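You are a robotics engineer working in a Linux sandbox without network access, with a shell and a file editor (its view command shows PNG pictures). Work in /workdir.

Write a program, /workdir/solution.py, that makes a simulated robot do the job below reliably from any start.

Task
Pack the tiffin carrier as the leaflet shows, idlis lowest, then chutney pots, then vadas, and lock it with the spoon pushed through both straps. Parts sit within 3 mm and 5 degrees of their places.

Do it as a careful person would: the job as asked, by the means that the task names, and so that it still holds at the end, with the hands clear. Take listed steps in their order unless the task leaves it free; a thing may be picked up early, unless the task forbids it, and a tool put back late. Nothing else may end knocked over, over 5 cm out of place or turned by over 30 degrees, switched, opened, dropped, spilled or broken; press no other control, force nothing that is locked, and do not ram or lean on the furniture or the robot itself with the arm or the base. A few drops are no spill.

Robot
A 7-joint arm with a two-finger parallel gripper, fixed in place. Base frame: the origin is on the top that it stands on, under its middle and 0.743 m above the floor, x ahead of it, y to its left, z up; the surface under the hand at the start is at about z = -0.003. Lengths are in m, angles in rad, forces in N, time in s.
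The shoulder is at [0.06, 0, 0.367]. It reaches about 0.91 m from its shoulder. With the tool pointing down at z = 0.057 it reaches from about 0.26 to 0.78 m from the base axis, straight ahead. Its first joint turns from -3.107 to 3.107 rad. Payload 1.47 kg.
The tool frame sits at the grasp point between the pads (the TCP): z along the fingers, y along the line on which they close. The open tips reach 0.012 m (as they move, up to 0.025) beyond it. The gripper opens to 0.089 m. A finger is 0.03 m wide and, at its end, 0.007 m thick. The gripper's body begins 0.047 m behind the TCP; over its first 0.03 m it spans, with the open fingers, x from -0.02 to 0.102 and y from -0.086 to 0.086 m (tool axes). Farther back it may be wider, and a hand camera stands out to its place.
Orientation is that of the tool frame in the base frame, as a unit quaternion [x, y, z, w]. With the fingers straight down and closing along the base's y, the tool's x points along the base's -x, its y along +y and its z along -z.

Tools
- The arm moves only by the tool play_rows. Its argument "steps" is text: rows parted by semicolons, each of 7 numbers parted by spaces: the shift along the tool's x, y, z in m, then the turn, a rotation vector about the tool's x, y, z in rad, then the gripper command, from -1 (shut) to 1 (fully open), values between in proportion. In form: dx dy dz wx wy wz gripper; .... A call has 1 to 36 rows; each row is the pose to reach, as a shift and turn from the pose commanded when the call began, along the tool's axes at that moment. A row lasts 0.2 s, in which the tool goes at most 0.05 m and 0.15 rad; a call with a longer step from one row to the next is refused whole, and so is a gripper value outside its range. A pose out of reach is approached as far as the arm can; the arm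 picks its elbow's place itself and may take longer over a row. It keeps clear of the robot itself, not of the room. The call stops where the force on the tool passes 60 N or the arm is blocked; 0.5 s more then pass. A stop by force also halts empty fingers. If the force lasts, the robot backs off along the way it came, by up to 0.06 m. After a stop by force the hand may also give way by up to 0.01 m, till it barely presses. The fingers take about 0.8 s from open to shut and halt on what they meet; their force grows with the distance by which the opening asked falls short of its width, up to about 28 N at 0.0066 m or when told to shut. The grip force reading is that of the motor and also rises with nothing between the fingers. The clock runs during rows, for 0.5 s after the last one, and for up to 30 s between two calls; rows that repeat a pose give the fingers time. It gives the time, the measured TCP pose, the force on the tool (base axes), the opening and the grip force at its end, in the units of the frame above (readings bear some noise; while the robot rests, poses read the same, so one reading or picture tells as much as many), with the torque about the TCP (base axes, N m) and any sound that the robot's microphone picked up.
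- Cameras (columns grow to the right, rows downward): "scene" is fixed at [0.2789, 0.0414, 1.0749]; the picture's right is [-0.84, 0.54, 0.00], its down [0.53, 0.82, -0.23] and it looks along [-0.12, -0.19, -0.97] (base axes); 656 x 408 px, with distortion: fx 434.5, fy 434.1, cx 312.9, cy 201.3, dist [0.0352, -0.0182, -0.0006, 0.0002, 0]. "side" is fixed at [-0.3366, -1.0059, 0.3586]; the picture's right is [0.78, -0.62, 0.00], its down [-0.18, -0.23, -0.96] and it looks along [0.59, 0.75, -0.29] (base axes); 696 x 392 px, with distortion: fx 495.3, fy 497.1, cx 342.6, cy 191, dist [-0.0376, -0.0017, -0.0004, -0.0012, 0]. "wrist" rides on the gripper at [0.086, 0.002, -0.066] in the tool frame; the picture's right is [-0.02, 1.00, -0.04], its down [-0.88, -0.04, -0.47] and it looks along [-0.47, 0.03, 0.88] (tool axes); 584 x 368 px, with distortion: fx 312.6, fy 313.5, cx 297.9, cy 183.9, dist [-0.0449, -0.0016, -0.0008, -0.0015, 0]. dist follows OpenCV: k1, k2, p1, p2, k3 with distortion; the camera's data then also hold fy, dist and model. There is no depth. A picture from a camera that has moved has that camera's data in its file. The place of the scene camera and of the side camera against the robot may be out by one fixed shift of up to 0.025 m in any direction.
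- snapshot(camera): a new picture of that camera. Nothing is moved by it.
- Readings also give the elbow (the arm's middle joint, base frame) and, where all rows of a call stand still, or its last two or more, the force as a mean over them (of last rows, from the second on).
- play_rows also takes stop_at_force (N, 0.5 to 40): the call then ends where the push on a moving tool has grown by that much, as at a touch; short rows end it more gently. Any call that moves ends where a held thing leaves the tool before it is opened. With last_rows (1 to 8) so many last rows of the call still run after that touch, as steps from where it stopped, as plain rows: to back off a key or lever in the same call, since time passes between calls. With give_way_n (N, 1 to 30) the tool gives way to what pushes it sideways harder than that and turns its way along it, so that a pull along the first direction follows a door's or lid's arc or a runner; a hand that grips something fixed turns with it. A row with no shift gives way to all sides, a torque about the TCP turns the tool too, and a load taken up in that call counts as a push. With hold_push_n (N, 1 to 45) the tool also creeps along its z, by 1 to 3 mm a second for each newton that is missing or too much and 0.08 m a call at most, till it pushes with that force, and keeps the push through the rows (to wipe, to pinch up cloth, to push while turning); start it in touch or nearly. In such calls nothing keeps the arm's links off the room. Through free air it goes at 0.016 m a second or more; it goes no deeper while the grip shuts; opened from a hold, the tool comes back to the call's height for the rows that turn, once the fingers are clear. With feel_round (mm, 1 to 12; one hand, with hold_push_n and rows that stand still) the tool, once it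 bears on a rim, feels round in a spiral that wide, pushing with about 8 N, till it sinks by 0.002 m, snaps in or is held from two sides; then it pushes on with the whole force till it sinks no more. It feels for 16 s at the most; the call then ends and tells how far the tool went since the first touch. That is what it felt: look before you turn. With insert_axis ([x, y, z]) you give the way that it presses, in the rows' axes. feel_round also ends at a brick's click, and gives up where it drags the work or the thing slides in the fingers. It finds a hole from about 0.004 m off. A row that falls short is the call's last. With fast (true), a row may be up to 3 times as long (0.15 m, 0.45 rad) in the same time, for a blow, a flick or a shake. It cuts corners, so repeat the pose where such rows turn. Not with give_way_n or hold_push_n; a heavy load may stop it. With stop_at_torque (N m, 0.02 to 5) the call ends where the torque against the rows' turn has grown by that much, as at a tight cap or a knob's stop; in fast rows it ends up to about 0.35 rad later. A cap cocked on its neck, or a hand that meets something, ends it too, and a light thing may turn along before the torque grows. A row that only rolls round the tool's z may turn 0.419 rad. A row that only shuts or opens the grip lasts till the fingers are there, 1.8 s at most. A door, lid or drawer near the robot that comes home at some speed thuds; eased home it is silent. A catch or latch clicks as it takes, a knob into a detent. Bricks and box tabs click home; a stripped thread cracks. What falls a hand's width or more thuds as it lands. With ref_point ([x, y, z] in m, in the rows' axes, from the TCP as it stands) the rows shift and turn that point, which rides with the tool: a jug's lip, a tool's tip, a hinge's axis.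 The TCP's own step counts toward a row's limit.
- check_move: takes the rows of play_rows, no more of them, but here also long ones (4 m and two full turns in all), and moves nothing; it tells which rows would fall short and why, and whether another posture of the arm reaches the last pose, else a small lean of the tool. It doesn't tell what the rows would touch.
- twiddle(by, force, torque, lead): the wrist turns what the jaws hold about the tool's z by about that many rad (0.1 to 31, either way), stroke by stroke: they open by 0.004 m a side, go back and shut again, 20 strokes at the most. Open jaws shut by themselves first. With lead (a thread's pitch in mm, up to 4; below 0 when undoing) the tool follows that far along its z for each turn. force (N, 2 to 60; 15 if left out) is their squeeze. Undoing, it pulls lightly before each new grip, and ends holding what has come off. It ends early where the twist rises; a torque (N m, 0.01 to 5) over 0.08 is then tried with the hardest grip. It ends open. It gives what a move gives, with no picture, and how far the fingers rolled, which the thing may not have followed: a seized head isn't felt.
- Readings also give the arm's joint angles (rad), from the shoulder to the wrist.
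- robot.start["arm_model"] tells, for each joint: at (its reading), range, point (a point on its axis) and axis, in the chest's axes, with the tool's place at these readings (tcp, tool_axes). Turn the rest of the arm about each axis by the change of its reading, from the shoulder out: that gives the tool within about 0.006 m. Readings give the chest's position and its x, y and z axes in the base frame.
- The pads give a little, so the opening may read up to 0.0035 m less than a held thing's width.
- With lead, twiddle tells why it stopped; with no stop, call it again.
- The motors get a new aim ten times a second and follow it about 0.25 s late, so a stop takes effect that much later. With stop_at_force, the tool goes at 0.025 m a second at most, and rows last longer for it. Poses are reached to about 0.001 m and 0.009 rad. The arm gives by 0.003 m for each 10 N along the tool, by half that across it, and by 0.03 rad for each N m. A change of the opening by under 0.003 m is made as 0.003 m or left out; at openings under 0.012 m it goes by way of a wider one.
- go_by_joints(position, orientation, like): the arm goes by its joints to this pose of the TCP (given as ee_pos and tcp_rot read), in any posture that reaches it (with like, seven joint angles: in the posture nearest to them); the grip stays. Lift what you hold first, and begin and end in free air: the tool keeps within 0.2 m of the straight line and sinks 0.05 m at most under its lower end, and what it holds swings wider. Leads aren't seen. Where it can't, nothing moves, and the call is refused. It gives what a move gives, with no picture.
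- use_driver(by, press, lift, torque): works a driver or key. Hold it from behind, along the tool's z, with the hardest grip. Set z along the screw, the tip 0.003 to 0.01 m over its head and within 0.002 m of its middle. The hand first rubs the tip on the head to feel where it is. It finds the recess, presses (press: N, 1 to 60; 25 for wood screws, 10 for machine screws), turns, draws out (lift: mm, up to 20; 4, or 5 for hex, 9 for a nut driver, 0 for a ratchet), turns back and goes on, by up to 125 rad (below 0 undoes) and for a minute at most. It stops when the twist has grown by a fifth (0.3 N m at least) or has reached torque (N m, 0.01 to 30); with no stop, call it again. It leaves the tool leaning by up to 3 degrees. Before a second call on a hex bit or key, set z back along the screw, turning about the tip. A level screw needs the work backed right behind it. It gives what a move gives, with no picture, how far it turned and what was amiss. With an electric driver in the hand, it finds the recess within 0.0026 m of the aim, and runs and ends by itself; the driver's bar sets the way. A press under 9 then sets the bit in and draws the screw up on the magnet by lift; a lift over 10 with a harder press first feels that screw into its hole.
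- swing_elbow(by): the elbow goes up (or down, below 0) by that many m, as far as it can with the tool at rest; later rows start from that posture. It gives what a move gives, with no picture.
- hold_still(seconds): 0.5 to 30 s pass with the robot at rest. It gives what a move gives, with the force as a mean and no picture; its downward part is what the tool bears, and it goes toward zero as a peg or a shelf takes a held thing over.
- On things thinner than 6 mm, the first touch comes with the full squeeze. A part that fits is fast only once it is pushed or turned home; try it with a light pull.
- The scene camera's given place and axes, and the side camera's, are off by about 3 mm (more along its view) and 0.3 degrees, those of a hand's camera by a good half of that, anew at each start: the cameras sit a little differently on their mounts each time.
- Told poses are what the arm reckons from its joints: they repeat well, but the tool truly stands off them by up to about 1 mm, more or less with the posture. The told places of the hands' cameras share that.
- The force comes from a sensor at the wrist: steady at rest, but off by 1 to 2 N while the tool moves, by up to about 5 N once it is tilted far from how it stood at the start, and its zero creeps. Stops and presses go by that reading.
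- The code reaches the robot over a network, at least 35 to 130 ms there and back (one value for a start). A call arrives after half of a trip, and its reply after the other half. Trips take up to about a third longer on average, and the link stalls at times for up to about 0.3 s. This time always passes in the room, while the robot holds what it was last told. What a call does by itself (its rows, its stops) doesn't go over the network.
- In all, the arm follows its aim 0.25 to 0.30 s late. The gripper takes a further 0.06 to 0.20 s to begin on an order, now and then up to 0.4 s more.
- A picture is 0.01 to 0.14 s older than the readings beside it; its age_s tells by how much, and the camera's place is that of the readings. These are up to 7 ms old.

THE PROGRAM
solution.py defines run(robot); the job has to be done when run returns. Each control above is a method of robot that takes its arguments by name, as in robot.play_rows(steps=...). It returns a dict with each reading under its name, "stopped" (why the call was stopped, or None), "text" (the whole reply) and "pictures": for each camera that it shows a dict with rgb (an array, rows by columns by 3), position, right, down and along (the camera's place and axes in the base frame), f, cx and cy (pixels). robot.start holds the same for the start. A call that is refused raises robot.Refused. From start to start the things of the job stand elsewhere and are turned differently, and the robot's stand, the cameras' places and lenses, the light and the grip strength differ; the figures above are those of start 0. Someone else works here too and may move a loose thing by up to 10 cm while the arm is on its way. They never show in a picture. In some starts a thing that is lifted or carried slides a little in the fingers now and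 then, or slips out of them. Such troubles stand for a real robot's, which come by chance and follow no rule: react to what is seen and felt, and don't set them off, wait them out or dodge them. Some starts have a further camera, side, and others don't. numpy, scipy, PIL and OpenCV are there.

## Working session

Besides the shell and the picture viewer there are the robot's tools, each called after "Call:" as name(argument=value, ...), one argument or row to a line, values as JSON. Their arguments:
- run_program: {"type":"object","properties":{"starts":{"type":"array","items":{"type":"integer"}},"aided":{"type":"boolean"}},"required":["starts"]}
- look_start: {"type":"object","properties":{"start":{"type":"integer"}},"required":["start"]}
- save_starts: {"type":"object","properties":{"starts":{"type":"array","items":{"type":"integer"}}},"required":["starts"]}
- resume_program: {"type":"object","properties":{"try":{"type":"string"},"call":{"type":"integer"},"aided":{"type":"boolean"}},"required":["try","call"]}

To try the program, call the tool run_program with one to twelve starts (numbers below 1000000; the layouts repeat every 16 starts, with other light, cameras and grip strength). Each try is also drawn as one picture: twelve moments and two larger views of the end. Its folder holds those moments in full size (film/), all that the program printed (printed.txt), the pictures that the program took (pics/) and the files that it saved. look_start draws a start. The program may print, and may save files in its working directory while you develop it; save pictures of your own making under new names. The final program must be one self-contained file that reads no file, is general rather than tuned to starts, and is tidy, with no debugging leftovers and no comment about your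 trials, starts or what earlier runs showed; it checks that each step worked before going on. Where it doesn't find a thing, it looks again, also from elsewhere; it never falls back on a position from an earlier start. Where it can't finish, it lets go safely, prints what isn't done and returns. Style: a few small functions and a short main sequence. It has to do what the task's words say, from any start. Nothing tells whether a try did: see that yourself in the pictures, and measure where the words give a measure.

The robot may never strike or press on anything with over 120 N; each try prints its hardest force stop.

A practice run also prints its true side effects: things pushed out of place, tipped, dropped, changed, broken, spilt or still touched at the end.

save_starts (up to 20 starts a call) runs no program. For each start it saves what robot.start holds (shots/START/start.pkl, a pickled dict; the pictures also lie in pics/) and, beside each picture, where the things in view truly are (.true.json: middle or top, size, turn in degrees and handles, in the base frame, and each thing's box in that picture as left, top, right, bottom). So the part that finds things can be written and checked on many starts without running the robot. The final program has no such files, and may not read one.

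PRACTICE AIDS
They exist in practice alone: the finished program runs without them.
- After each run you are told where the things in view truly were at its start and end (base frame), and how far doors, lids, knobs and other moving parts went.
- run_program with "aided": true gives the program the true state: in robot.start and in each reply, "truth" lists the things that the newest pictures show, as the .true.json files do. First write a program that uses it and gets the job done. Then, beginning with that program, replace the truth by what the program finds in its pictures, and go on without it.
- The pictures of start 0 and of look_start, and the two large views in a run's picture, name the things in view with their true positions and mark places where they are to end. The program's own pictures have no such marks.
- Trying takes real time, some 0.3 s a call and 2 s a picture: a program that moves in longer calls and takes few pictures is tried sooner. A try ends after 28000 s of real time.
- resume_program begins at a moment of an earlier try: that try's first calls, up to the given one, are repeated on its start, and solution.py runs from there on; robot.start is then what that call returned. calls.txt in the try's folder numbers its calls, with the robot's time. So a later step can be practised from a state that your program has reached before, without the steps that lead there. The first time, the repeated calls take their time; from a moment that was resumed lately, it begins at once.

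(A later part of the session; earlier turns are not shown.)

View /workdir/v/b.png

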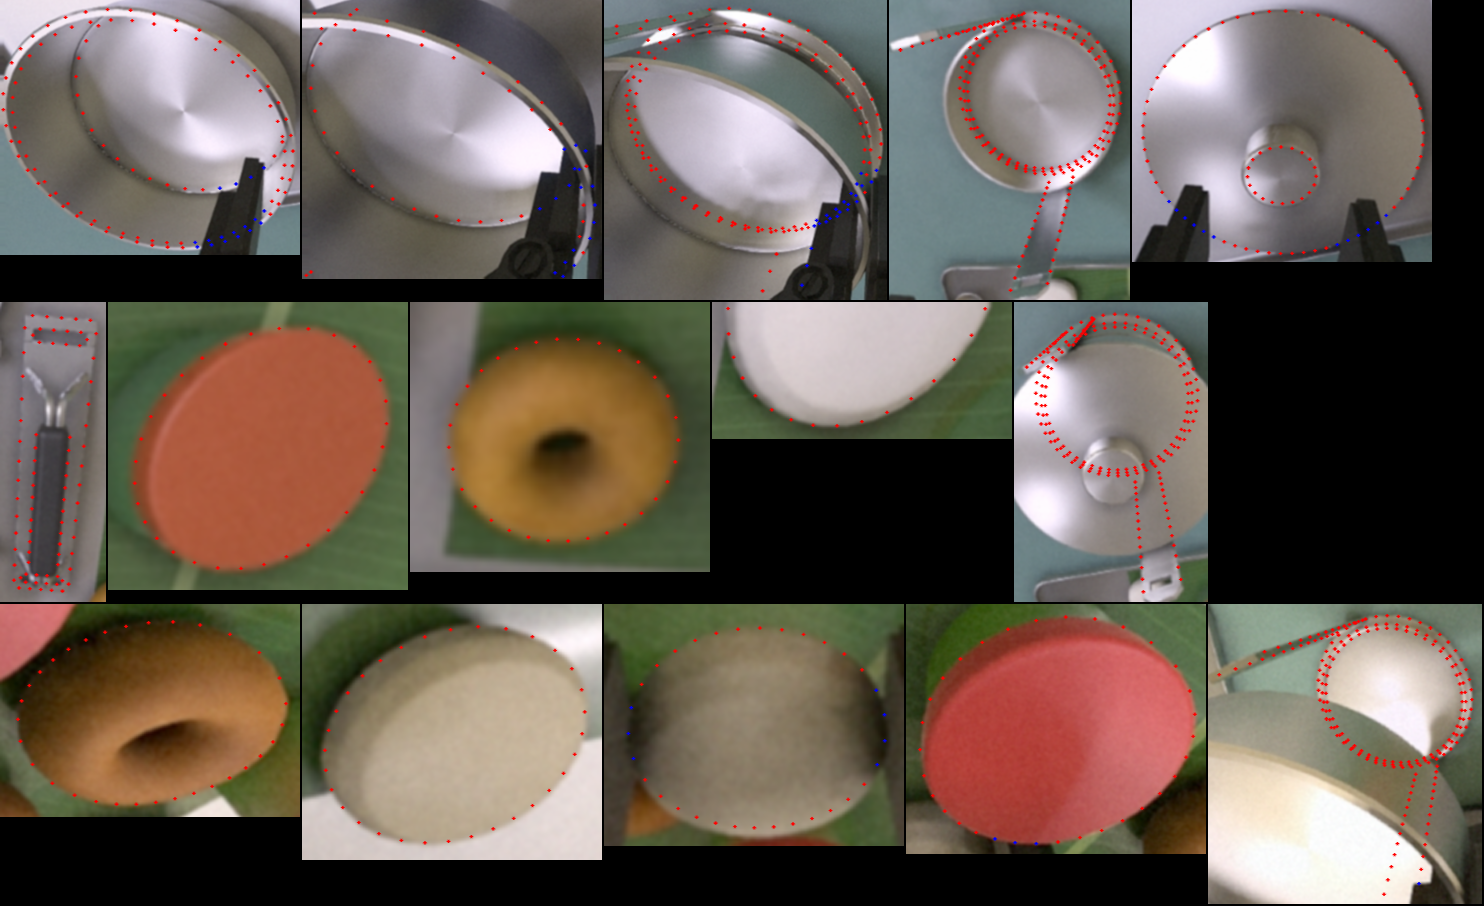

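```bash
cd /workdir; ls; cat src/motion.py
```

```text
ba.py
fcal.py
head.py
lg
lib0.py
mont.py
pics
pm.py
prof.py
runs
shots
solution.py
src
start0
t1.py
t2.py
v
vt.py
import itertools
from collections import namedtuple

import cv2
import numpy as np
from scipy.optimize import least_squares
from scipy.spatial.transform import Rotation

MM = 0.001
UP = np.array([0.0, 0.0, 1.0])
FLAT = np.array([1.0, 1.0, 0.0])
OPEN = 0.089
HAND = 0.247
CLEAR_Z = 0.25
TRAVEL_Z = 0.33

Pose = namedtuple("Pose", "p yaw lean")


class Trouble(Exception):
    """A step did not work."""


def unit(degrees):
    a = np.radians(degrees)
    return np.stack([np.cos(a), np.sin(a), np.zeros_like(a)], -1)


def heading(v):
    return np.degrees(np.arctan2(v[..., 1], v[..., 0]))


def wrap(degrees, period=360.0):
    return (degrees + period / 2) % period - period / 2


def span(v):
    """Horizontal length."""
    return np.hypot(v[..., 0], v[..., 1])


def turn(yaw):
    return np.array([unit(yaw), unit(yaw + 90), UP]).T


def tool_axes(pose):
    """The hand's camera looks toward yaw; lean tips the top of the hand the same way."""
    u, c, s = unit(pose.yaw), np.cos(np.radians(pose.lean)), np.sin(np.radians(pose.lean))
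    return np.array([s * UP - c * u, unit(pose.yaw + 90), -c * UP - s * u]).T


def shifted(pose, by):
    return pose._replace(p=pose.p + by)


def at_height(pose, z):
    return pose._replace(p=pose.p * FLAT + z * UP)


def between(a, b, step):
    """Poses along the straight way from a to b."""
    way, spin, tip = b.p - a.p, wrap(b.yaw - a.yaw), b.lean - a.lean
    n = int(max(np.linalg.norm(way) / step, np.hypot(spin, tip) / 7)) + 1
    return [Pose(a.p + k * way, a.yaw + k * spin, a.lean + k * tip) for k in np.arange(1, n + 1) / n]


def tip_depth(gap):
    """How far the fingertips stand beyond the TCP."""
    return np.sqrt(0.055 ** 2 - (gap / 2 - 0.009) ** 2) - 0.030


def hand_boxes(gap, shut):
    """Lower and upper corners of boxes (tool axes, y mirrored) that hold the hand between two openings."""
    g, i, t = gap / 2 / MM, shut / 2 / MM, tip_depth(shut) / MM
    boxes = np.array([
        [-12.5, i, t - 42, 12.5, g + 7.5, t], [-15.7, i, t - 42, 15.7, g + 7.5, t - 2],  # fingers
        [-8, i, t - 42, 8, g + 14, t - 9], [-15, 0, -70, 15, g + 14, t - 39],
        [-8, 0, -70, 8, g + 20, t - 42], [-8, 0, -70, 8, g + 28, t - 49],  # links
        [-8, 0, -85, 8, g + 36, t - 56], [-8, 0, -70, 8, g + 47, t - 63],
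        [-23, 0, -150, 23, 51, -47], [-29, 0, -150, 29, 38, -55], [-38, 0, -150, 38, 20, -90],  # body
        [-61, 0, -120, 0, 16, -83], [0, 0, -128, 85, 9, -85], [70, 0, -106, 115, 20, -58],  # box, stalk, camera
        [-42, 0, -330, 42, 28, -150], [-28, 0, -330, 28, 57, -152]])  # wrist
    return boxes[:, :3] * MM, boxes[:, 3:] * MM


def clearances(pose, boxes, points):
    """Least distance from the points to each box of the hand."""
    q = (points - pose.p) @ tool_axes(pose)
    q[:, 1] = abs(q[:, 1])
    q = q[(abs(q[:, 0] - 0.02) < 0.1) & (q[:, 1] < 0.1)].T
    out = [np.maximum(low[:, None] - v, v - high[:, None]) for low, high, v in zip(boxes[0].T, boxes[1].T, q)]
    return np.maximum(np.maximum(out[0], out[1]), out[2]).min(1, initial=0.02)


class Arm:
    def __init__(self, robot):
        self.robot, self.last = robot, robot.start
        self.model = {key: np.array(value) for key, value in robot.start["arm_model"].items()}
        self.chest = np.array(robot.start["chest position"])
        self.shoulder = self.chest + self.model["point"][0]
        self.opening = OPEN

    @property
    def p(self):
        return np.array(self.last["ee_pos"])

    @property
    def axes(self):
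        return Rotation.from_quat(self.last["tcp_rot"]).as_matrix()

    @property
    def pose(self):
        axes = self.axes
        return Pose(self.p, heading(axes[:, 1]) - 90, np.degrees(np.arctan2(axes[2, 0], -axes[2, 2])))

    @property
    def gap(self):
        return self.last["finger_gap"]

    def holding(self):
        return self.gap > 1.5 * MM and self.last["finger_force"] > 1.0

    def bearing(self, p):
        return heading(p - self.shoulder)

    def stretch(self, pose):
        """Distance from the shoulder to the wrist; the arm is straight at 0.648."""
        z = tool_axes(pose)[:, 2]
        v = pose.p - HAND * z - self.shoulder
        return np.hypot(v @ z, np.linalg.norm(v - (v @ z) * z) - 0.076)

    def twist(self, pose):
        """Angle of the last joint with the elbow up, in degrees."""
        return wrap(180 + self.bearing(pose.p - HAND * tool_axes(pose)[:, 2]) - pose.yaw)

    def forward(self, joints):
        """The tool's place and axes, and each joint's point and axis."""
        m, rot, shift, points, axes = self.model, np.eye(3), self.chest, [], []
        turns = Rotation.from_rotvec(m["axis"] * (joints - m["at"])[:, None]).as_matrix()
        for point, axis, step in zip(m["point"], m["axis"], turns):
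            points.append(rot @ point + shift)
            axes.append(rot @ axis)
            shift, rot = shift + rot @ (point - step @ point), rot @ step
        return rot @ m["tcp"] + shift, rot @ m["tool_axes"].T, np.array(points), np.array(axes)

    def solve(self, pose, elbow, joints):
        """Joint angles near the given ones for a pose, with the elbow so far to the side."""
        goal = tool_axes(pose)
        side = unit(self.bearing(pose.p - HAND * goal[:, 2]) + 90)
        for _ in range(25):
            p, rot, points, axes = self.forward(joints)
            error = np.r_[pose.p - p, Rotation.from_matrix(goal @ rot.T).as_rotvec(),
                          elbow - (points[3] - self.shoulder) @ side if elbow else -joints[2]]
            if abs(error).max() < MM:
                break
            last = np.cross(axes, points[3] - points) @ side * (np.arange(7) < 3) if elbow else np.eye(7)[2]
            jac = np.c_[np.cross(axes, p - points), axes, last].T
            joints = joints + np.clip(jac.T @ np.linalg.solve(jac @ jac.T + 1e-4 * np.eye(7), error), -0.3, 0.3)
        return joints

    def postures(self, gate, way):
        """Joint angles at the gate, those first that leave the joints most room along the way from there."""
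        seed = np.array([np.radians(self.bearing(gate.p)), 0, 0, 2, 0, 1.1, np.radians(self.twist(gate))])
        found = []
        for elbow in (0, 0.16, -0.16):
            track = [self.solve(gate, elbow, self.solve(gate, 0, seed))]
            for a, b in zip([gate] + way, way):
                for pose in between(a, b, 0.06):
                    track.append(self.solve(pose, elbow, track[-1]))
            low, high = self.model["range"].T
            room = min(np.min(track - low), np.min(high - track), 0.3)
            found.append((abs(elbow) / 10 - room, track[0]))
        return [joints for _, joints in sorted(found, key=lambda f: f[0])]

    def rows(self, poses):
        p, axes = self.p, self.axes
        rows = [[*(q.p - p) @ axes, *Rotation.from_matrix(axes.T @ tool_axes(q)).as_rotvec(),
                 self.opening / OPEN * 2 - 1] for q in poses]
        return ";".join(" ".join(f"{v:.5f}" for v in row) for row in rows)

    def note(self, reply):
        """Keeps a move's readings; tells whether it ended early at a touch ("touch") or for no cause ("again")."""
        self.last = reply
        why = reply["stopped"] or ""
        if "left the tool" in why:
            self.rest()
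            if not self.holding():
                raise Trouble("it slipped out of the fingers")
            return "again"
        if "as much as was asked" in why:
            return "touch"
        if why or any(key.startswith("out of reach") for key in reply):
            raise Trouble(why or "out of reach")

    def move(self, goal, step=0.025, **options):
        """Goes in a straight line; tells whether a touch ended it."""
        for _ in range(20):
            poses = between(self.pose, goal, step)
            ended = self.note(self.robot.play_rows(steps=self.rows(poses[:36]), **options))
            if ended == "touch" or not ended and len(poses) <= 36:
                return bool(ended)
        raise Trouble("the arm does not get there")

    def gate(self, pose):
        """A pose high over the table from which the given one is reached."""
        out = unit(self.bearing(pose.p))
        pose = shifted(at_height(pose, max(pose.p[2], TRAVEL_Z)), max(0.28 - span(pose.p - self.shoulder), 0) * out)
        while self.stretch(pose) > 0.61:
            pose = shifted(pose, -0.01 * out)
        return pose

    def travel(self, goal, *then):
        """Goes high over the table to the goal, in a posture that also reaches the poses after it."""
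        if self.p[2] < CLEAR_Z and span(self.p - self.shoulder) < 0.28:
            self.move(at_height(self.pose, CLEAR_Z))
        if np.linalg.norm(self.gate(self.pose).p - self.p) > 0.01:
            self.move(self.gate(self.pose))
        gate, way = self.gate(goal), [goal]
        if goal.p[2] < CLEAR_Z and span(goal.p - self.shoulder) < 0.28:
            way.insert(0, at_height(goal, CLEAR_Z))
        for joints in self.postures(gate, way + list(then)):
            if self.swing(gate, joints) and self.reaches(way + list(then)):
                for pose in way:
                    if np.linalg.norm(pose.p - self.p) > 0.003:
                        self.move(pose)
                return
        raise Trouble("out of reach")

    def reaches(self, way):
        poses = [q for a, b in zip([self.pose] + way, way) for q in between(a, b, 0.025)]
        return "would fall short" not in self.robot.check_move(steps=self.rows(poses[:36]))

    def swing(self, pose, joints):
        """Goes by the joints; tells whether there was a way."""
        try:
            for _ in range(5):
                if not self.note(self.robot.go_by_joints(
                        position=pose.p.tolist(), like=joints.tolist(),
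                        orientation=Rotation.from_matrix(tool_axes(pose)).as_quat().tolist())):
                    return True
        except self.robot.Refused:
            pass
        return False

    def grip(self, opening):
        self.opening = opening
        self.last = self.robot.play_rows(steps=f"0 0 0 0 0 0 {opening / OPEN * 2 - 1:.5f}")

    def rest(self, seconds=0.5):
        """Stands still; returns the mean force."""
        self.last = self.robot.hold_still(seconds=seconds)
        return np.array(self.last.get("mean force", self.last["force"]))
```

```bash
cd /workdir; cat src/shapes.py; cat src/vision.py
```

```text
# Shapes are in nominal millimetres from the middle of a thing's foot; the true scale is measured.
# An edge is a set of rows: point, direction, the half widths of its rounding, and the side it is seen from.
BOTH, NEAR, FAR = 0, 1, -1
BINS = 12
RED, BROWN, PALE, DARK, GREEN, HOLE = range(BINS, BINS + 6)
Shape = namedtuple("Shape", "edges patches body")


def ring(r, z, n=48, side=BOTH, rounding=(0, 0), x=0, squash=1.0):
    out, along = unit(np.arange(n) * 360 / n), unit(np.arange(n) * 360 / n + 90) * [1, squash, 1]
    return np.c_[r * out * [1, squash, 1] + [x, 0, z], along / span(along)[:, None], np.tile([*rounding, side], (n, 1))]


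def line(a, b, n, side=BOTH, rounding=(0, 0)):
    way = np.subtract(b, a)
    return np.c_[a + (np.arange(n)[:, None] + 0.5) / n * way,
                 np.tile([*way / np.linalg.norm(way), *rounding, side], (n, 1))]


def box(x0, x1, y, z, nx, ny, side=BOTH):
    corners = [(x0, -y, z), (x1, -y, z), (x1, y, z), (x0, y, z), (x0, -y, z)]
    return np.vstack([line(a, b, n, side) for a, b, n in zip(corners, corners[1:], (nx, ny, nx, ny))])


def twice(*edges):
    """The edges and their copies half a turn round."""
    edges = np.vstack(edges)
    return np.vstack([edges, edges * [-1, -1, 1, -1, -1, 1, 1, 1, 1]])


def shape(edges, patches=(), body=()):
    patches = [np.c_[edge[:, :3], np.full(len(edge), colour)] for colour, edge in patches]
    return Shape(np.vstack(edges), np.vstack([np.zeros((0, 4)), *patches]), np.vstack(body or edges)[:, :3])


SHAPES = {
    "tin": shape([ring(62.1, 45.5), ring(58.5, 45.5), ring(58, 6, 32, FAR)],
                 body=[ring(r, z, 100) for r in (58.5, 62) for z in (46, 34, 22)]),
    "lid": shape([ring(62.3, 8, 64), ring(14, 26, 20)], body=[ring(62, 9, 100), ring(14, 28, 24)]),
    "base": shape([ring(67, 3), ring(61.5, 9), ring(58.5, 9)]),
    "frame": shape([ring(67, 3), ring(61.5, 9), ring(58.5, 9),
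                    twice(line((66, 11, 15), (66, 11, 169), 14), line((66, -11, 15), (66, -11, 169), 14))],
                   body=[twice(*[line((x, y, 0), (x, y, 178), 30) for x in (64.5, 67.5) for y in (-11, 0, 11)]),
                         ring(67, 4, 80), ring(61, 10, 80)]),
    "idli": shape([ring(10, 10, 32, rounding=(11, 9))], [(PALE, ring(11, 18, 10))],
                  [ring(21, 10, 36), ring(20, 15, 36), ring(16, 18, 24), ring(8, 20, 12)]),
    "vada": shape([ring(14, 10, 32, rounding=(10, 10))], [(BROWN, ring(15, 19, 12)), (HOLE, ring(1, 14, 6))],
                  [ring(24, 10, 36), ring(22.5, 15, 36), ring(16, 20, 24)]),
    "pot": shape([ring(22, 26, 32, rounding=(1, 4))], [(RED, ring(15, 30, 12)), (RED, ring(2, 30, 6))],
                 [ring(23, z, 36) for z in (30, 20, 10)] + [ring(12, 30, 16)]),
    "handle": shape([box(-74, 74, 16.25, 3, 14, 5), twice(box(63.2, 68.8, 12.3, 4, 1, 4)),
                     twice(line((-34, 0, 42), (34, 0, 42), 12, rounding=(7, 7)))],
                    [(DARK, line((-33, 0, 42), (33, 0, 42), 15))],
                    [box(-74, 74, 16, 4, 30, 8), box(-42, 42, 7, 47, 20, 3), box(-52, 52, 9, 25, 20, 4)]),
}


class Thing:
    def __init__(self, kind, p, yaw=0.0, score=0.0):
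        self.kind, self.p, self.axes, self.score = kind, np.array(p, float), turn(yaw), score

    @property
    def yaw(self):
        return heading(self.axes[:, 0])

    @property
    def tilt(self):
        return np.degrees(np.arccos(min(self.axes[2, 2], 1)))

    def place(self, points, scale):
        return self.p + np.asarray(points) * scale @ self.axes.T


def ramp(value, low, high):
    return np.clip((value - low) / (high - low), 0, 1)


def sample(image, pixels):
    pixels = pixels.astype(np.float32)
    return cv2.remap(image, pixels[..., 0], pixels[..., 1], cv2.INTER_LINEAR, borderMode=cv2.BORDER_REPLICATE)


class View:
    """A picture without its distortion, with maps of its edges by direction and of its colours."""

    def __init__(self, picture, arm=None, mount=np.zeros(6)):
        self.lens = np.array([[picture["f"], 0, picture["cx"]],
                              [0, picture.get("fy", picture["f"]), picture["cy"]], [0, 0, 1]])
        height, width = picture["rgb"].shape[:2]
        dist = np.array(picture.get("dist", np.zeros(5)), float)
        maps = cv2.initUndistortRectifyMap(self.lens, dist, None, self.lens, (width, height), cv2.CV_32FC1)
        rgb = cv2.remap(np.asarray(picture["rgb"], np.uint8), *maps, cv2.INTER_CUBIC, borderMode=cv2.BORDER_REPLICATE)
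        self.rgb = cv2.GaussianBlur(rgb.astype(np.float32), (0, 0), 0.7)
        self.tone = np.sqrt(self.rgb + 10)
        u, _, v = np.linalg.svd([picture["right"], picture["down"], picture["along"]])
        self.told = np.array(picture["position"]), u @ v
        self.tool = arm.axes if arm else np.eye(3)
        self.remount(mount)
        self.clear = np.pad(np.ones((height - 6, width - 6), np.uint8), 3)
        if arm:
            self.mask_hand(arm)
        self.maps = (np.concatenate([self.edge_maps(), self.colour_maps()]) * self.clear * 100).astype(np.int8)

    def remount(self, mount):
        """Corrects the told place and axes by a shift and a turn along the tool's axes."""
        self.p = self.told[0] + self.tool @ mount[:3]
        self.matrix = self.lens @ Rotation.from_rotvec(self.tool @ mount[3:]).apply(self.told[1])

    def project(self, points):
        q = (points - self.p) @ self.matrix.T
        return q[..., :2] / np.maximum(q[..., 2:], MM)

    def mask_hand(self, arm):
        for low, high in list(zip(*hand_boxes(arm.gap, arm.gap)))[:7]:
            corners = np.array(list(itertools.product(*zip(np.maximum(low, [-1, arm.gap / 2, -1]) - MM, high + MM))))
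            for mirror in ([1, 1, 1], [1, -1, 1]):
                hull = cv2.convexHull(self.project(arm.p + corners * mirror @ self.tool.T).astype(np.int32))
                cv2.fillConvexPoly(self.clear, hull, 0)

    def edge_maps(self):
        gx, gy = (cv2.Scharr(self.tone, cv2.CV_32F, i, 1 - i, scale=1 / 32) for i in (1, 0))
        a, b = (gx * gx - gy * gy).sum(2), (2 * gx * gy).sum(2)
        size = np.sqrt(np.hypot(a, b))
        ridge = size / np.hypot(cv2.dilate(size, np.ones((3, 3))), 2.5 * np.median(size) + 0.01)
        normal = np.arctan2(b, a) / 2
        fits = [np.sin(normal - np.float32(k * np.pi / BINS)) ** 2 for k in range(BINS)]
        return [ridge ** 2 * ((fit * fit) ** 2 - 0.27) / 0.73 for fit in fits]

    def colour_maps(self):
        r, g, b = cv2.split(self.rgb + 10)
        top, warm = np.maximum(np.maximum(r, g), b), (r - g) / (r + g)
        vivid = 1 - np.minimum(np.minimum(r, g), b) / top
        light = top / np.median(top)
        return [ramp(warm, 0.22, 0.36),
                ramp(warm, 0.08, 0.15) * ramp(warm, 0.48, 0.33) * ramp((g - b) / r, 0.03, 0.15),
                ramp(vivid, 0.5, 0.35) * ramp(warm, -0.09, -0.04) * ramp(light, 0.5, 1.2),
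                ramp(light, 0.85, 0.6) * ramp(vivid, 0.4, 0.25),
                ramp((g - np.maximum(r, b)) / g, 0.08, 0.2),
                ramp(r / cv2.dilate(r, np.ones((15, 15))), 0.85, 0.6) * ramp(warm, -0.15, 0)]

    def cells(self, x, y):
        """Flat indices of pixels; those outside fall on the masked border."""
        height, width = self.clear.shape
        return np.clip(y + 0.5, 0, height - 1).astype(np.int32) * width + np.clip(x + 0.5, 0, width - 1).astype(np.int32)

    def outline(self, thing, scale):
        """The points of a thing's edges that face the camera, and their directions in the picture."""
        edges = SHAPES[thing.kind].edges
        points, along = thing.place(edges[:, :3], scale), edges[:, 3:6] @ thing.axes.T
        up = thing.axes[:, 2]
        out = np.cross(along, up)
        facing, above = ((self.p - points) * out).sum(1), (self.p - points) @ up
        a, b = edges[:, 6] * scale, edges[:, 7] * scale
        graze = np.arctan2(-b * facing, a * above)
        points = points + (a * np.cos(graze))[:, None] * out + (b * np.sin(graze))[:, None] * up
        shown = (edges[:, 8] == BOTH) | (edges[:, 8] * facing > 0.08 * above)
        points, along = points[shown], along[shown]
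        way = self.project(points + along * MM / 10) - self.project(points)
        return points, way / (span(way)[:, None] + 1e-12)

    def evidence(self, thing, scale, shifts):
        """For each shift of the thing, how much of its look is found, and how much of it could be seen."""
        points, way = self.outline(thing, scale)
        patches = SHAPES[thing.kind].patches
        layer = np.r_[np.round(heading(way) / 180 * BINS) % BINS, patches[:, 3]].astype(np.int32)
        points = np.vstack([points, thing.place(patches[:, :3], scale)])
        x, y, z = (np.add.outer(a, b) for a, b in zip(np.float32(self.matrix @ shifts.T),
                                                      np.float32(self.matrix @ (points - self.p).T)))
        z = np.maximum(z, 1e-6)
        cells = self.cells(x / z, y / z)
        found = self.maps.take(cells + layer * self.clear.size).sum(1) / 100
        return np.array([found, self.clear.take(cells).sum(1)]) / len(points)

    def shows(self, p, margin=0.0):
        x, y, z = self.matrix @ (p - self.p)
        height, width = self.clear.shape
        pad = 1.5 * margin * self.lens[0, 0]
        return z > 0.02 and -pad < x < width * z + pad and -pad < y < height * z + pad

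    def misfit(self, points, way, reach):
        """For outline points: how many pixels off the nearest edge lies, pixels per metre of shift, and a weight."""
        normal, pixels = way[:, ::-1] * [-1, 1], self.project(points)
        steps = np.arange(-reach - 1, reach + 1.01, 0.25)
        across = pixels[:, None] + steps[:, None] * normal[:, None]
        profile = sum(sample(self.tone, across + k * way[:, None]) for k in (-1.5, 0, 1.5)) / 3
        slope = cv2.GaussianBlur(np.linalg.norm(profile[:, 4:] - profile[:, :-4], axis=2), (5, 1), 1.2)
        before, mid, after, steps = slope[:, 1:-3], slope[:, 2:-2], slope[:, 3:-1], steps[4:-4]
        peaks = mid * (mid >= before) * (mid > after)
        best = np.argmax(np.sqrt(peaks) * np.exp(-0.7 * (steps / reach) ** 2), 1)
        strength = peaks[np.arange(len(best)), best]
        rates = np.stack([((self.project(points + d) - pixels) * normal).sum(1) for d in np.eye(3) * 1e-5], 1) / 1e-5
        return steps[best], rates, ramp(strength, 0.08, 0.4) * self.clear.take(self.cells(*pixels.T))


def robust_step(jacobian, errors, weights, offset, spread):
    """The change that best explains pixel errors, for unknowns that are offset from a guess of known spread."""
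    step = np.zeros(len(spread))
    for width in (2.0, 1.0, 0.7, 0.5):
        weighted = jacobian.T * weights / (1 + ((errors - jacobian @ step) / width) ** 2)
        step = np.linalg.solve(weighted @ jacobian + np.diag(spread ** -2.0), weighted @ errors - offset / spread ** 2)
    return step


def match(thing, views, scale, shifts=np.zeros((1, 3))):
    """How well the pictures show the thing at each shift, from 0 to about 1."""
    found, seen = sum(view.evidence(thing, scale, shifts) for view in views)
    return found / np.maximum(seen + 0.1, 0.6)


def refine(thing, views, scale, spread, reaches=(3, 2, 1.5)):
    """Fits a thing to the edges; spread is how far it may shift (mm, level and up) and turn (degrees, tilt and yaw)."""
    spread = np.r_[np.repeat(spread[:2], [2, 1]) * MM, np.radians(np.repeat(spread[2:], [2, 1]))] + 1e-7
    offset = np.zeros(6)
    for reach in reaches:
        rows = []
        for view in views:
            points, way = view.outline(thing, scale)
            errors, rates, weights = view.misfit(points, way, reach)
            rows.append(np.c_[rates, np.cross(points - thing.p, rates), errors, weights])
        rows = np.vstack(rows)
        step = robust_step(rows[:, :6], rows[:, 6], rows[:, 7], offset, spread)
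        offset += step
        thing.p, thing.axes = thing.p + step[:3], Rotation.from_rotvec(step[3:]).as_matrix() @ thing.axes
    thing.score = match(thing, views, scale)[0]
    return thing


def square(half, step):
    ticks = np.arange(-round(half / step), round(half / step) + 1) * step
    return np.array([(x, y, 0) for x in ticks for y in ticks])


def search(kind, views, scale, centre, radius, step, yaws=(0.0,), keep=1, apart=0.03):
    """The best places, well apart, for a thing of this kind within a radius of the centre."""
    shifts, found = square(min(radius, 10 * step), step), []
    for tile in centre + square(radius, 21 * step):
        showing = [view for view in views if view.shows(tile, 0.06)]
        for yaw in yaws if showing and span(tile - centre) < radius + 10 * step else ():
            scores = match(Thing(kind, tile, yaw), showing, scale, shifts)
            for _ in range(min(keep, 2)):
                best = scores.argmax()
                found.append((scores[best], tile + shifts[best], yaw))
                scores = scores * (span(shifts - shifts[best]) > apart)
    things = []
    for score, p, yaw in sorted(found, key=lambda f: -f[0]):
        if len(things) < keep and all(span(p - other.p) > apart for other in things):
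            things.append(Thing(kind, p, yaw, score))
    return things
```

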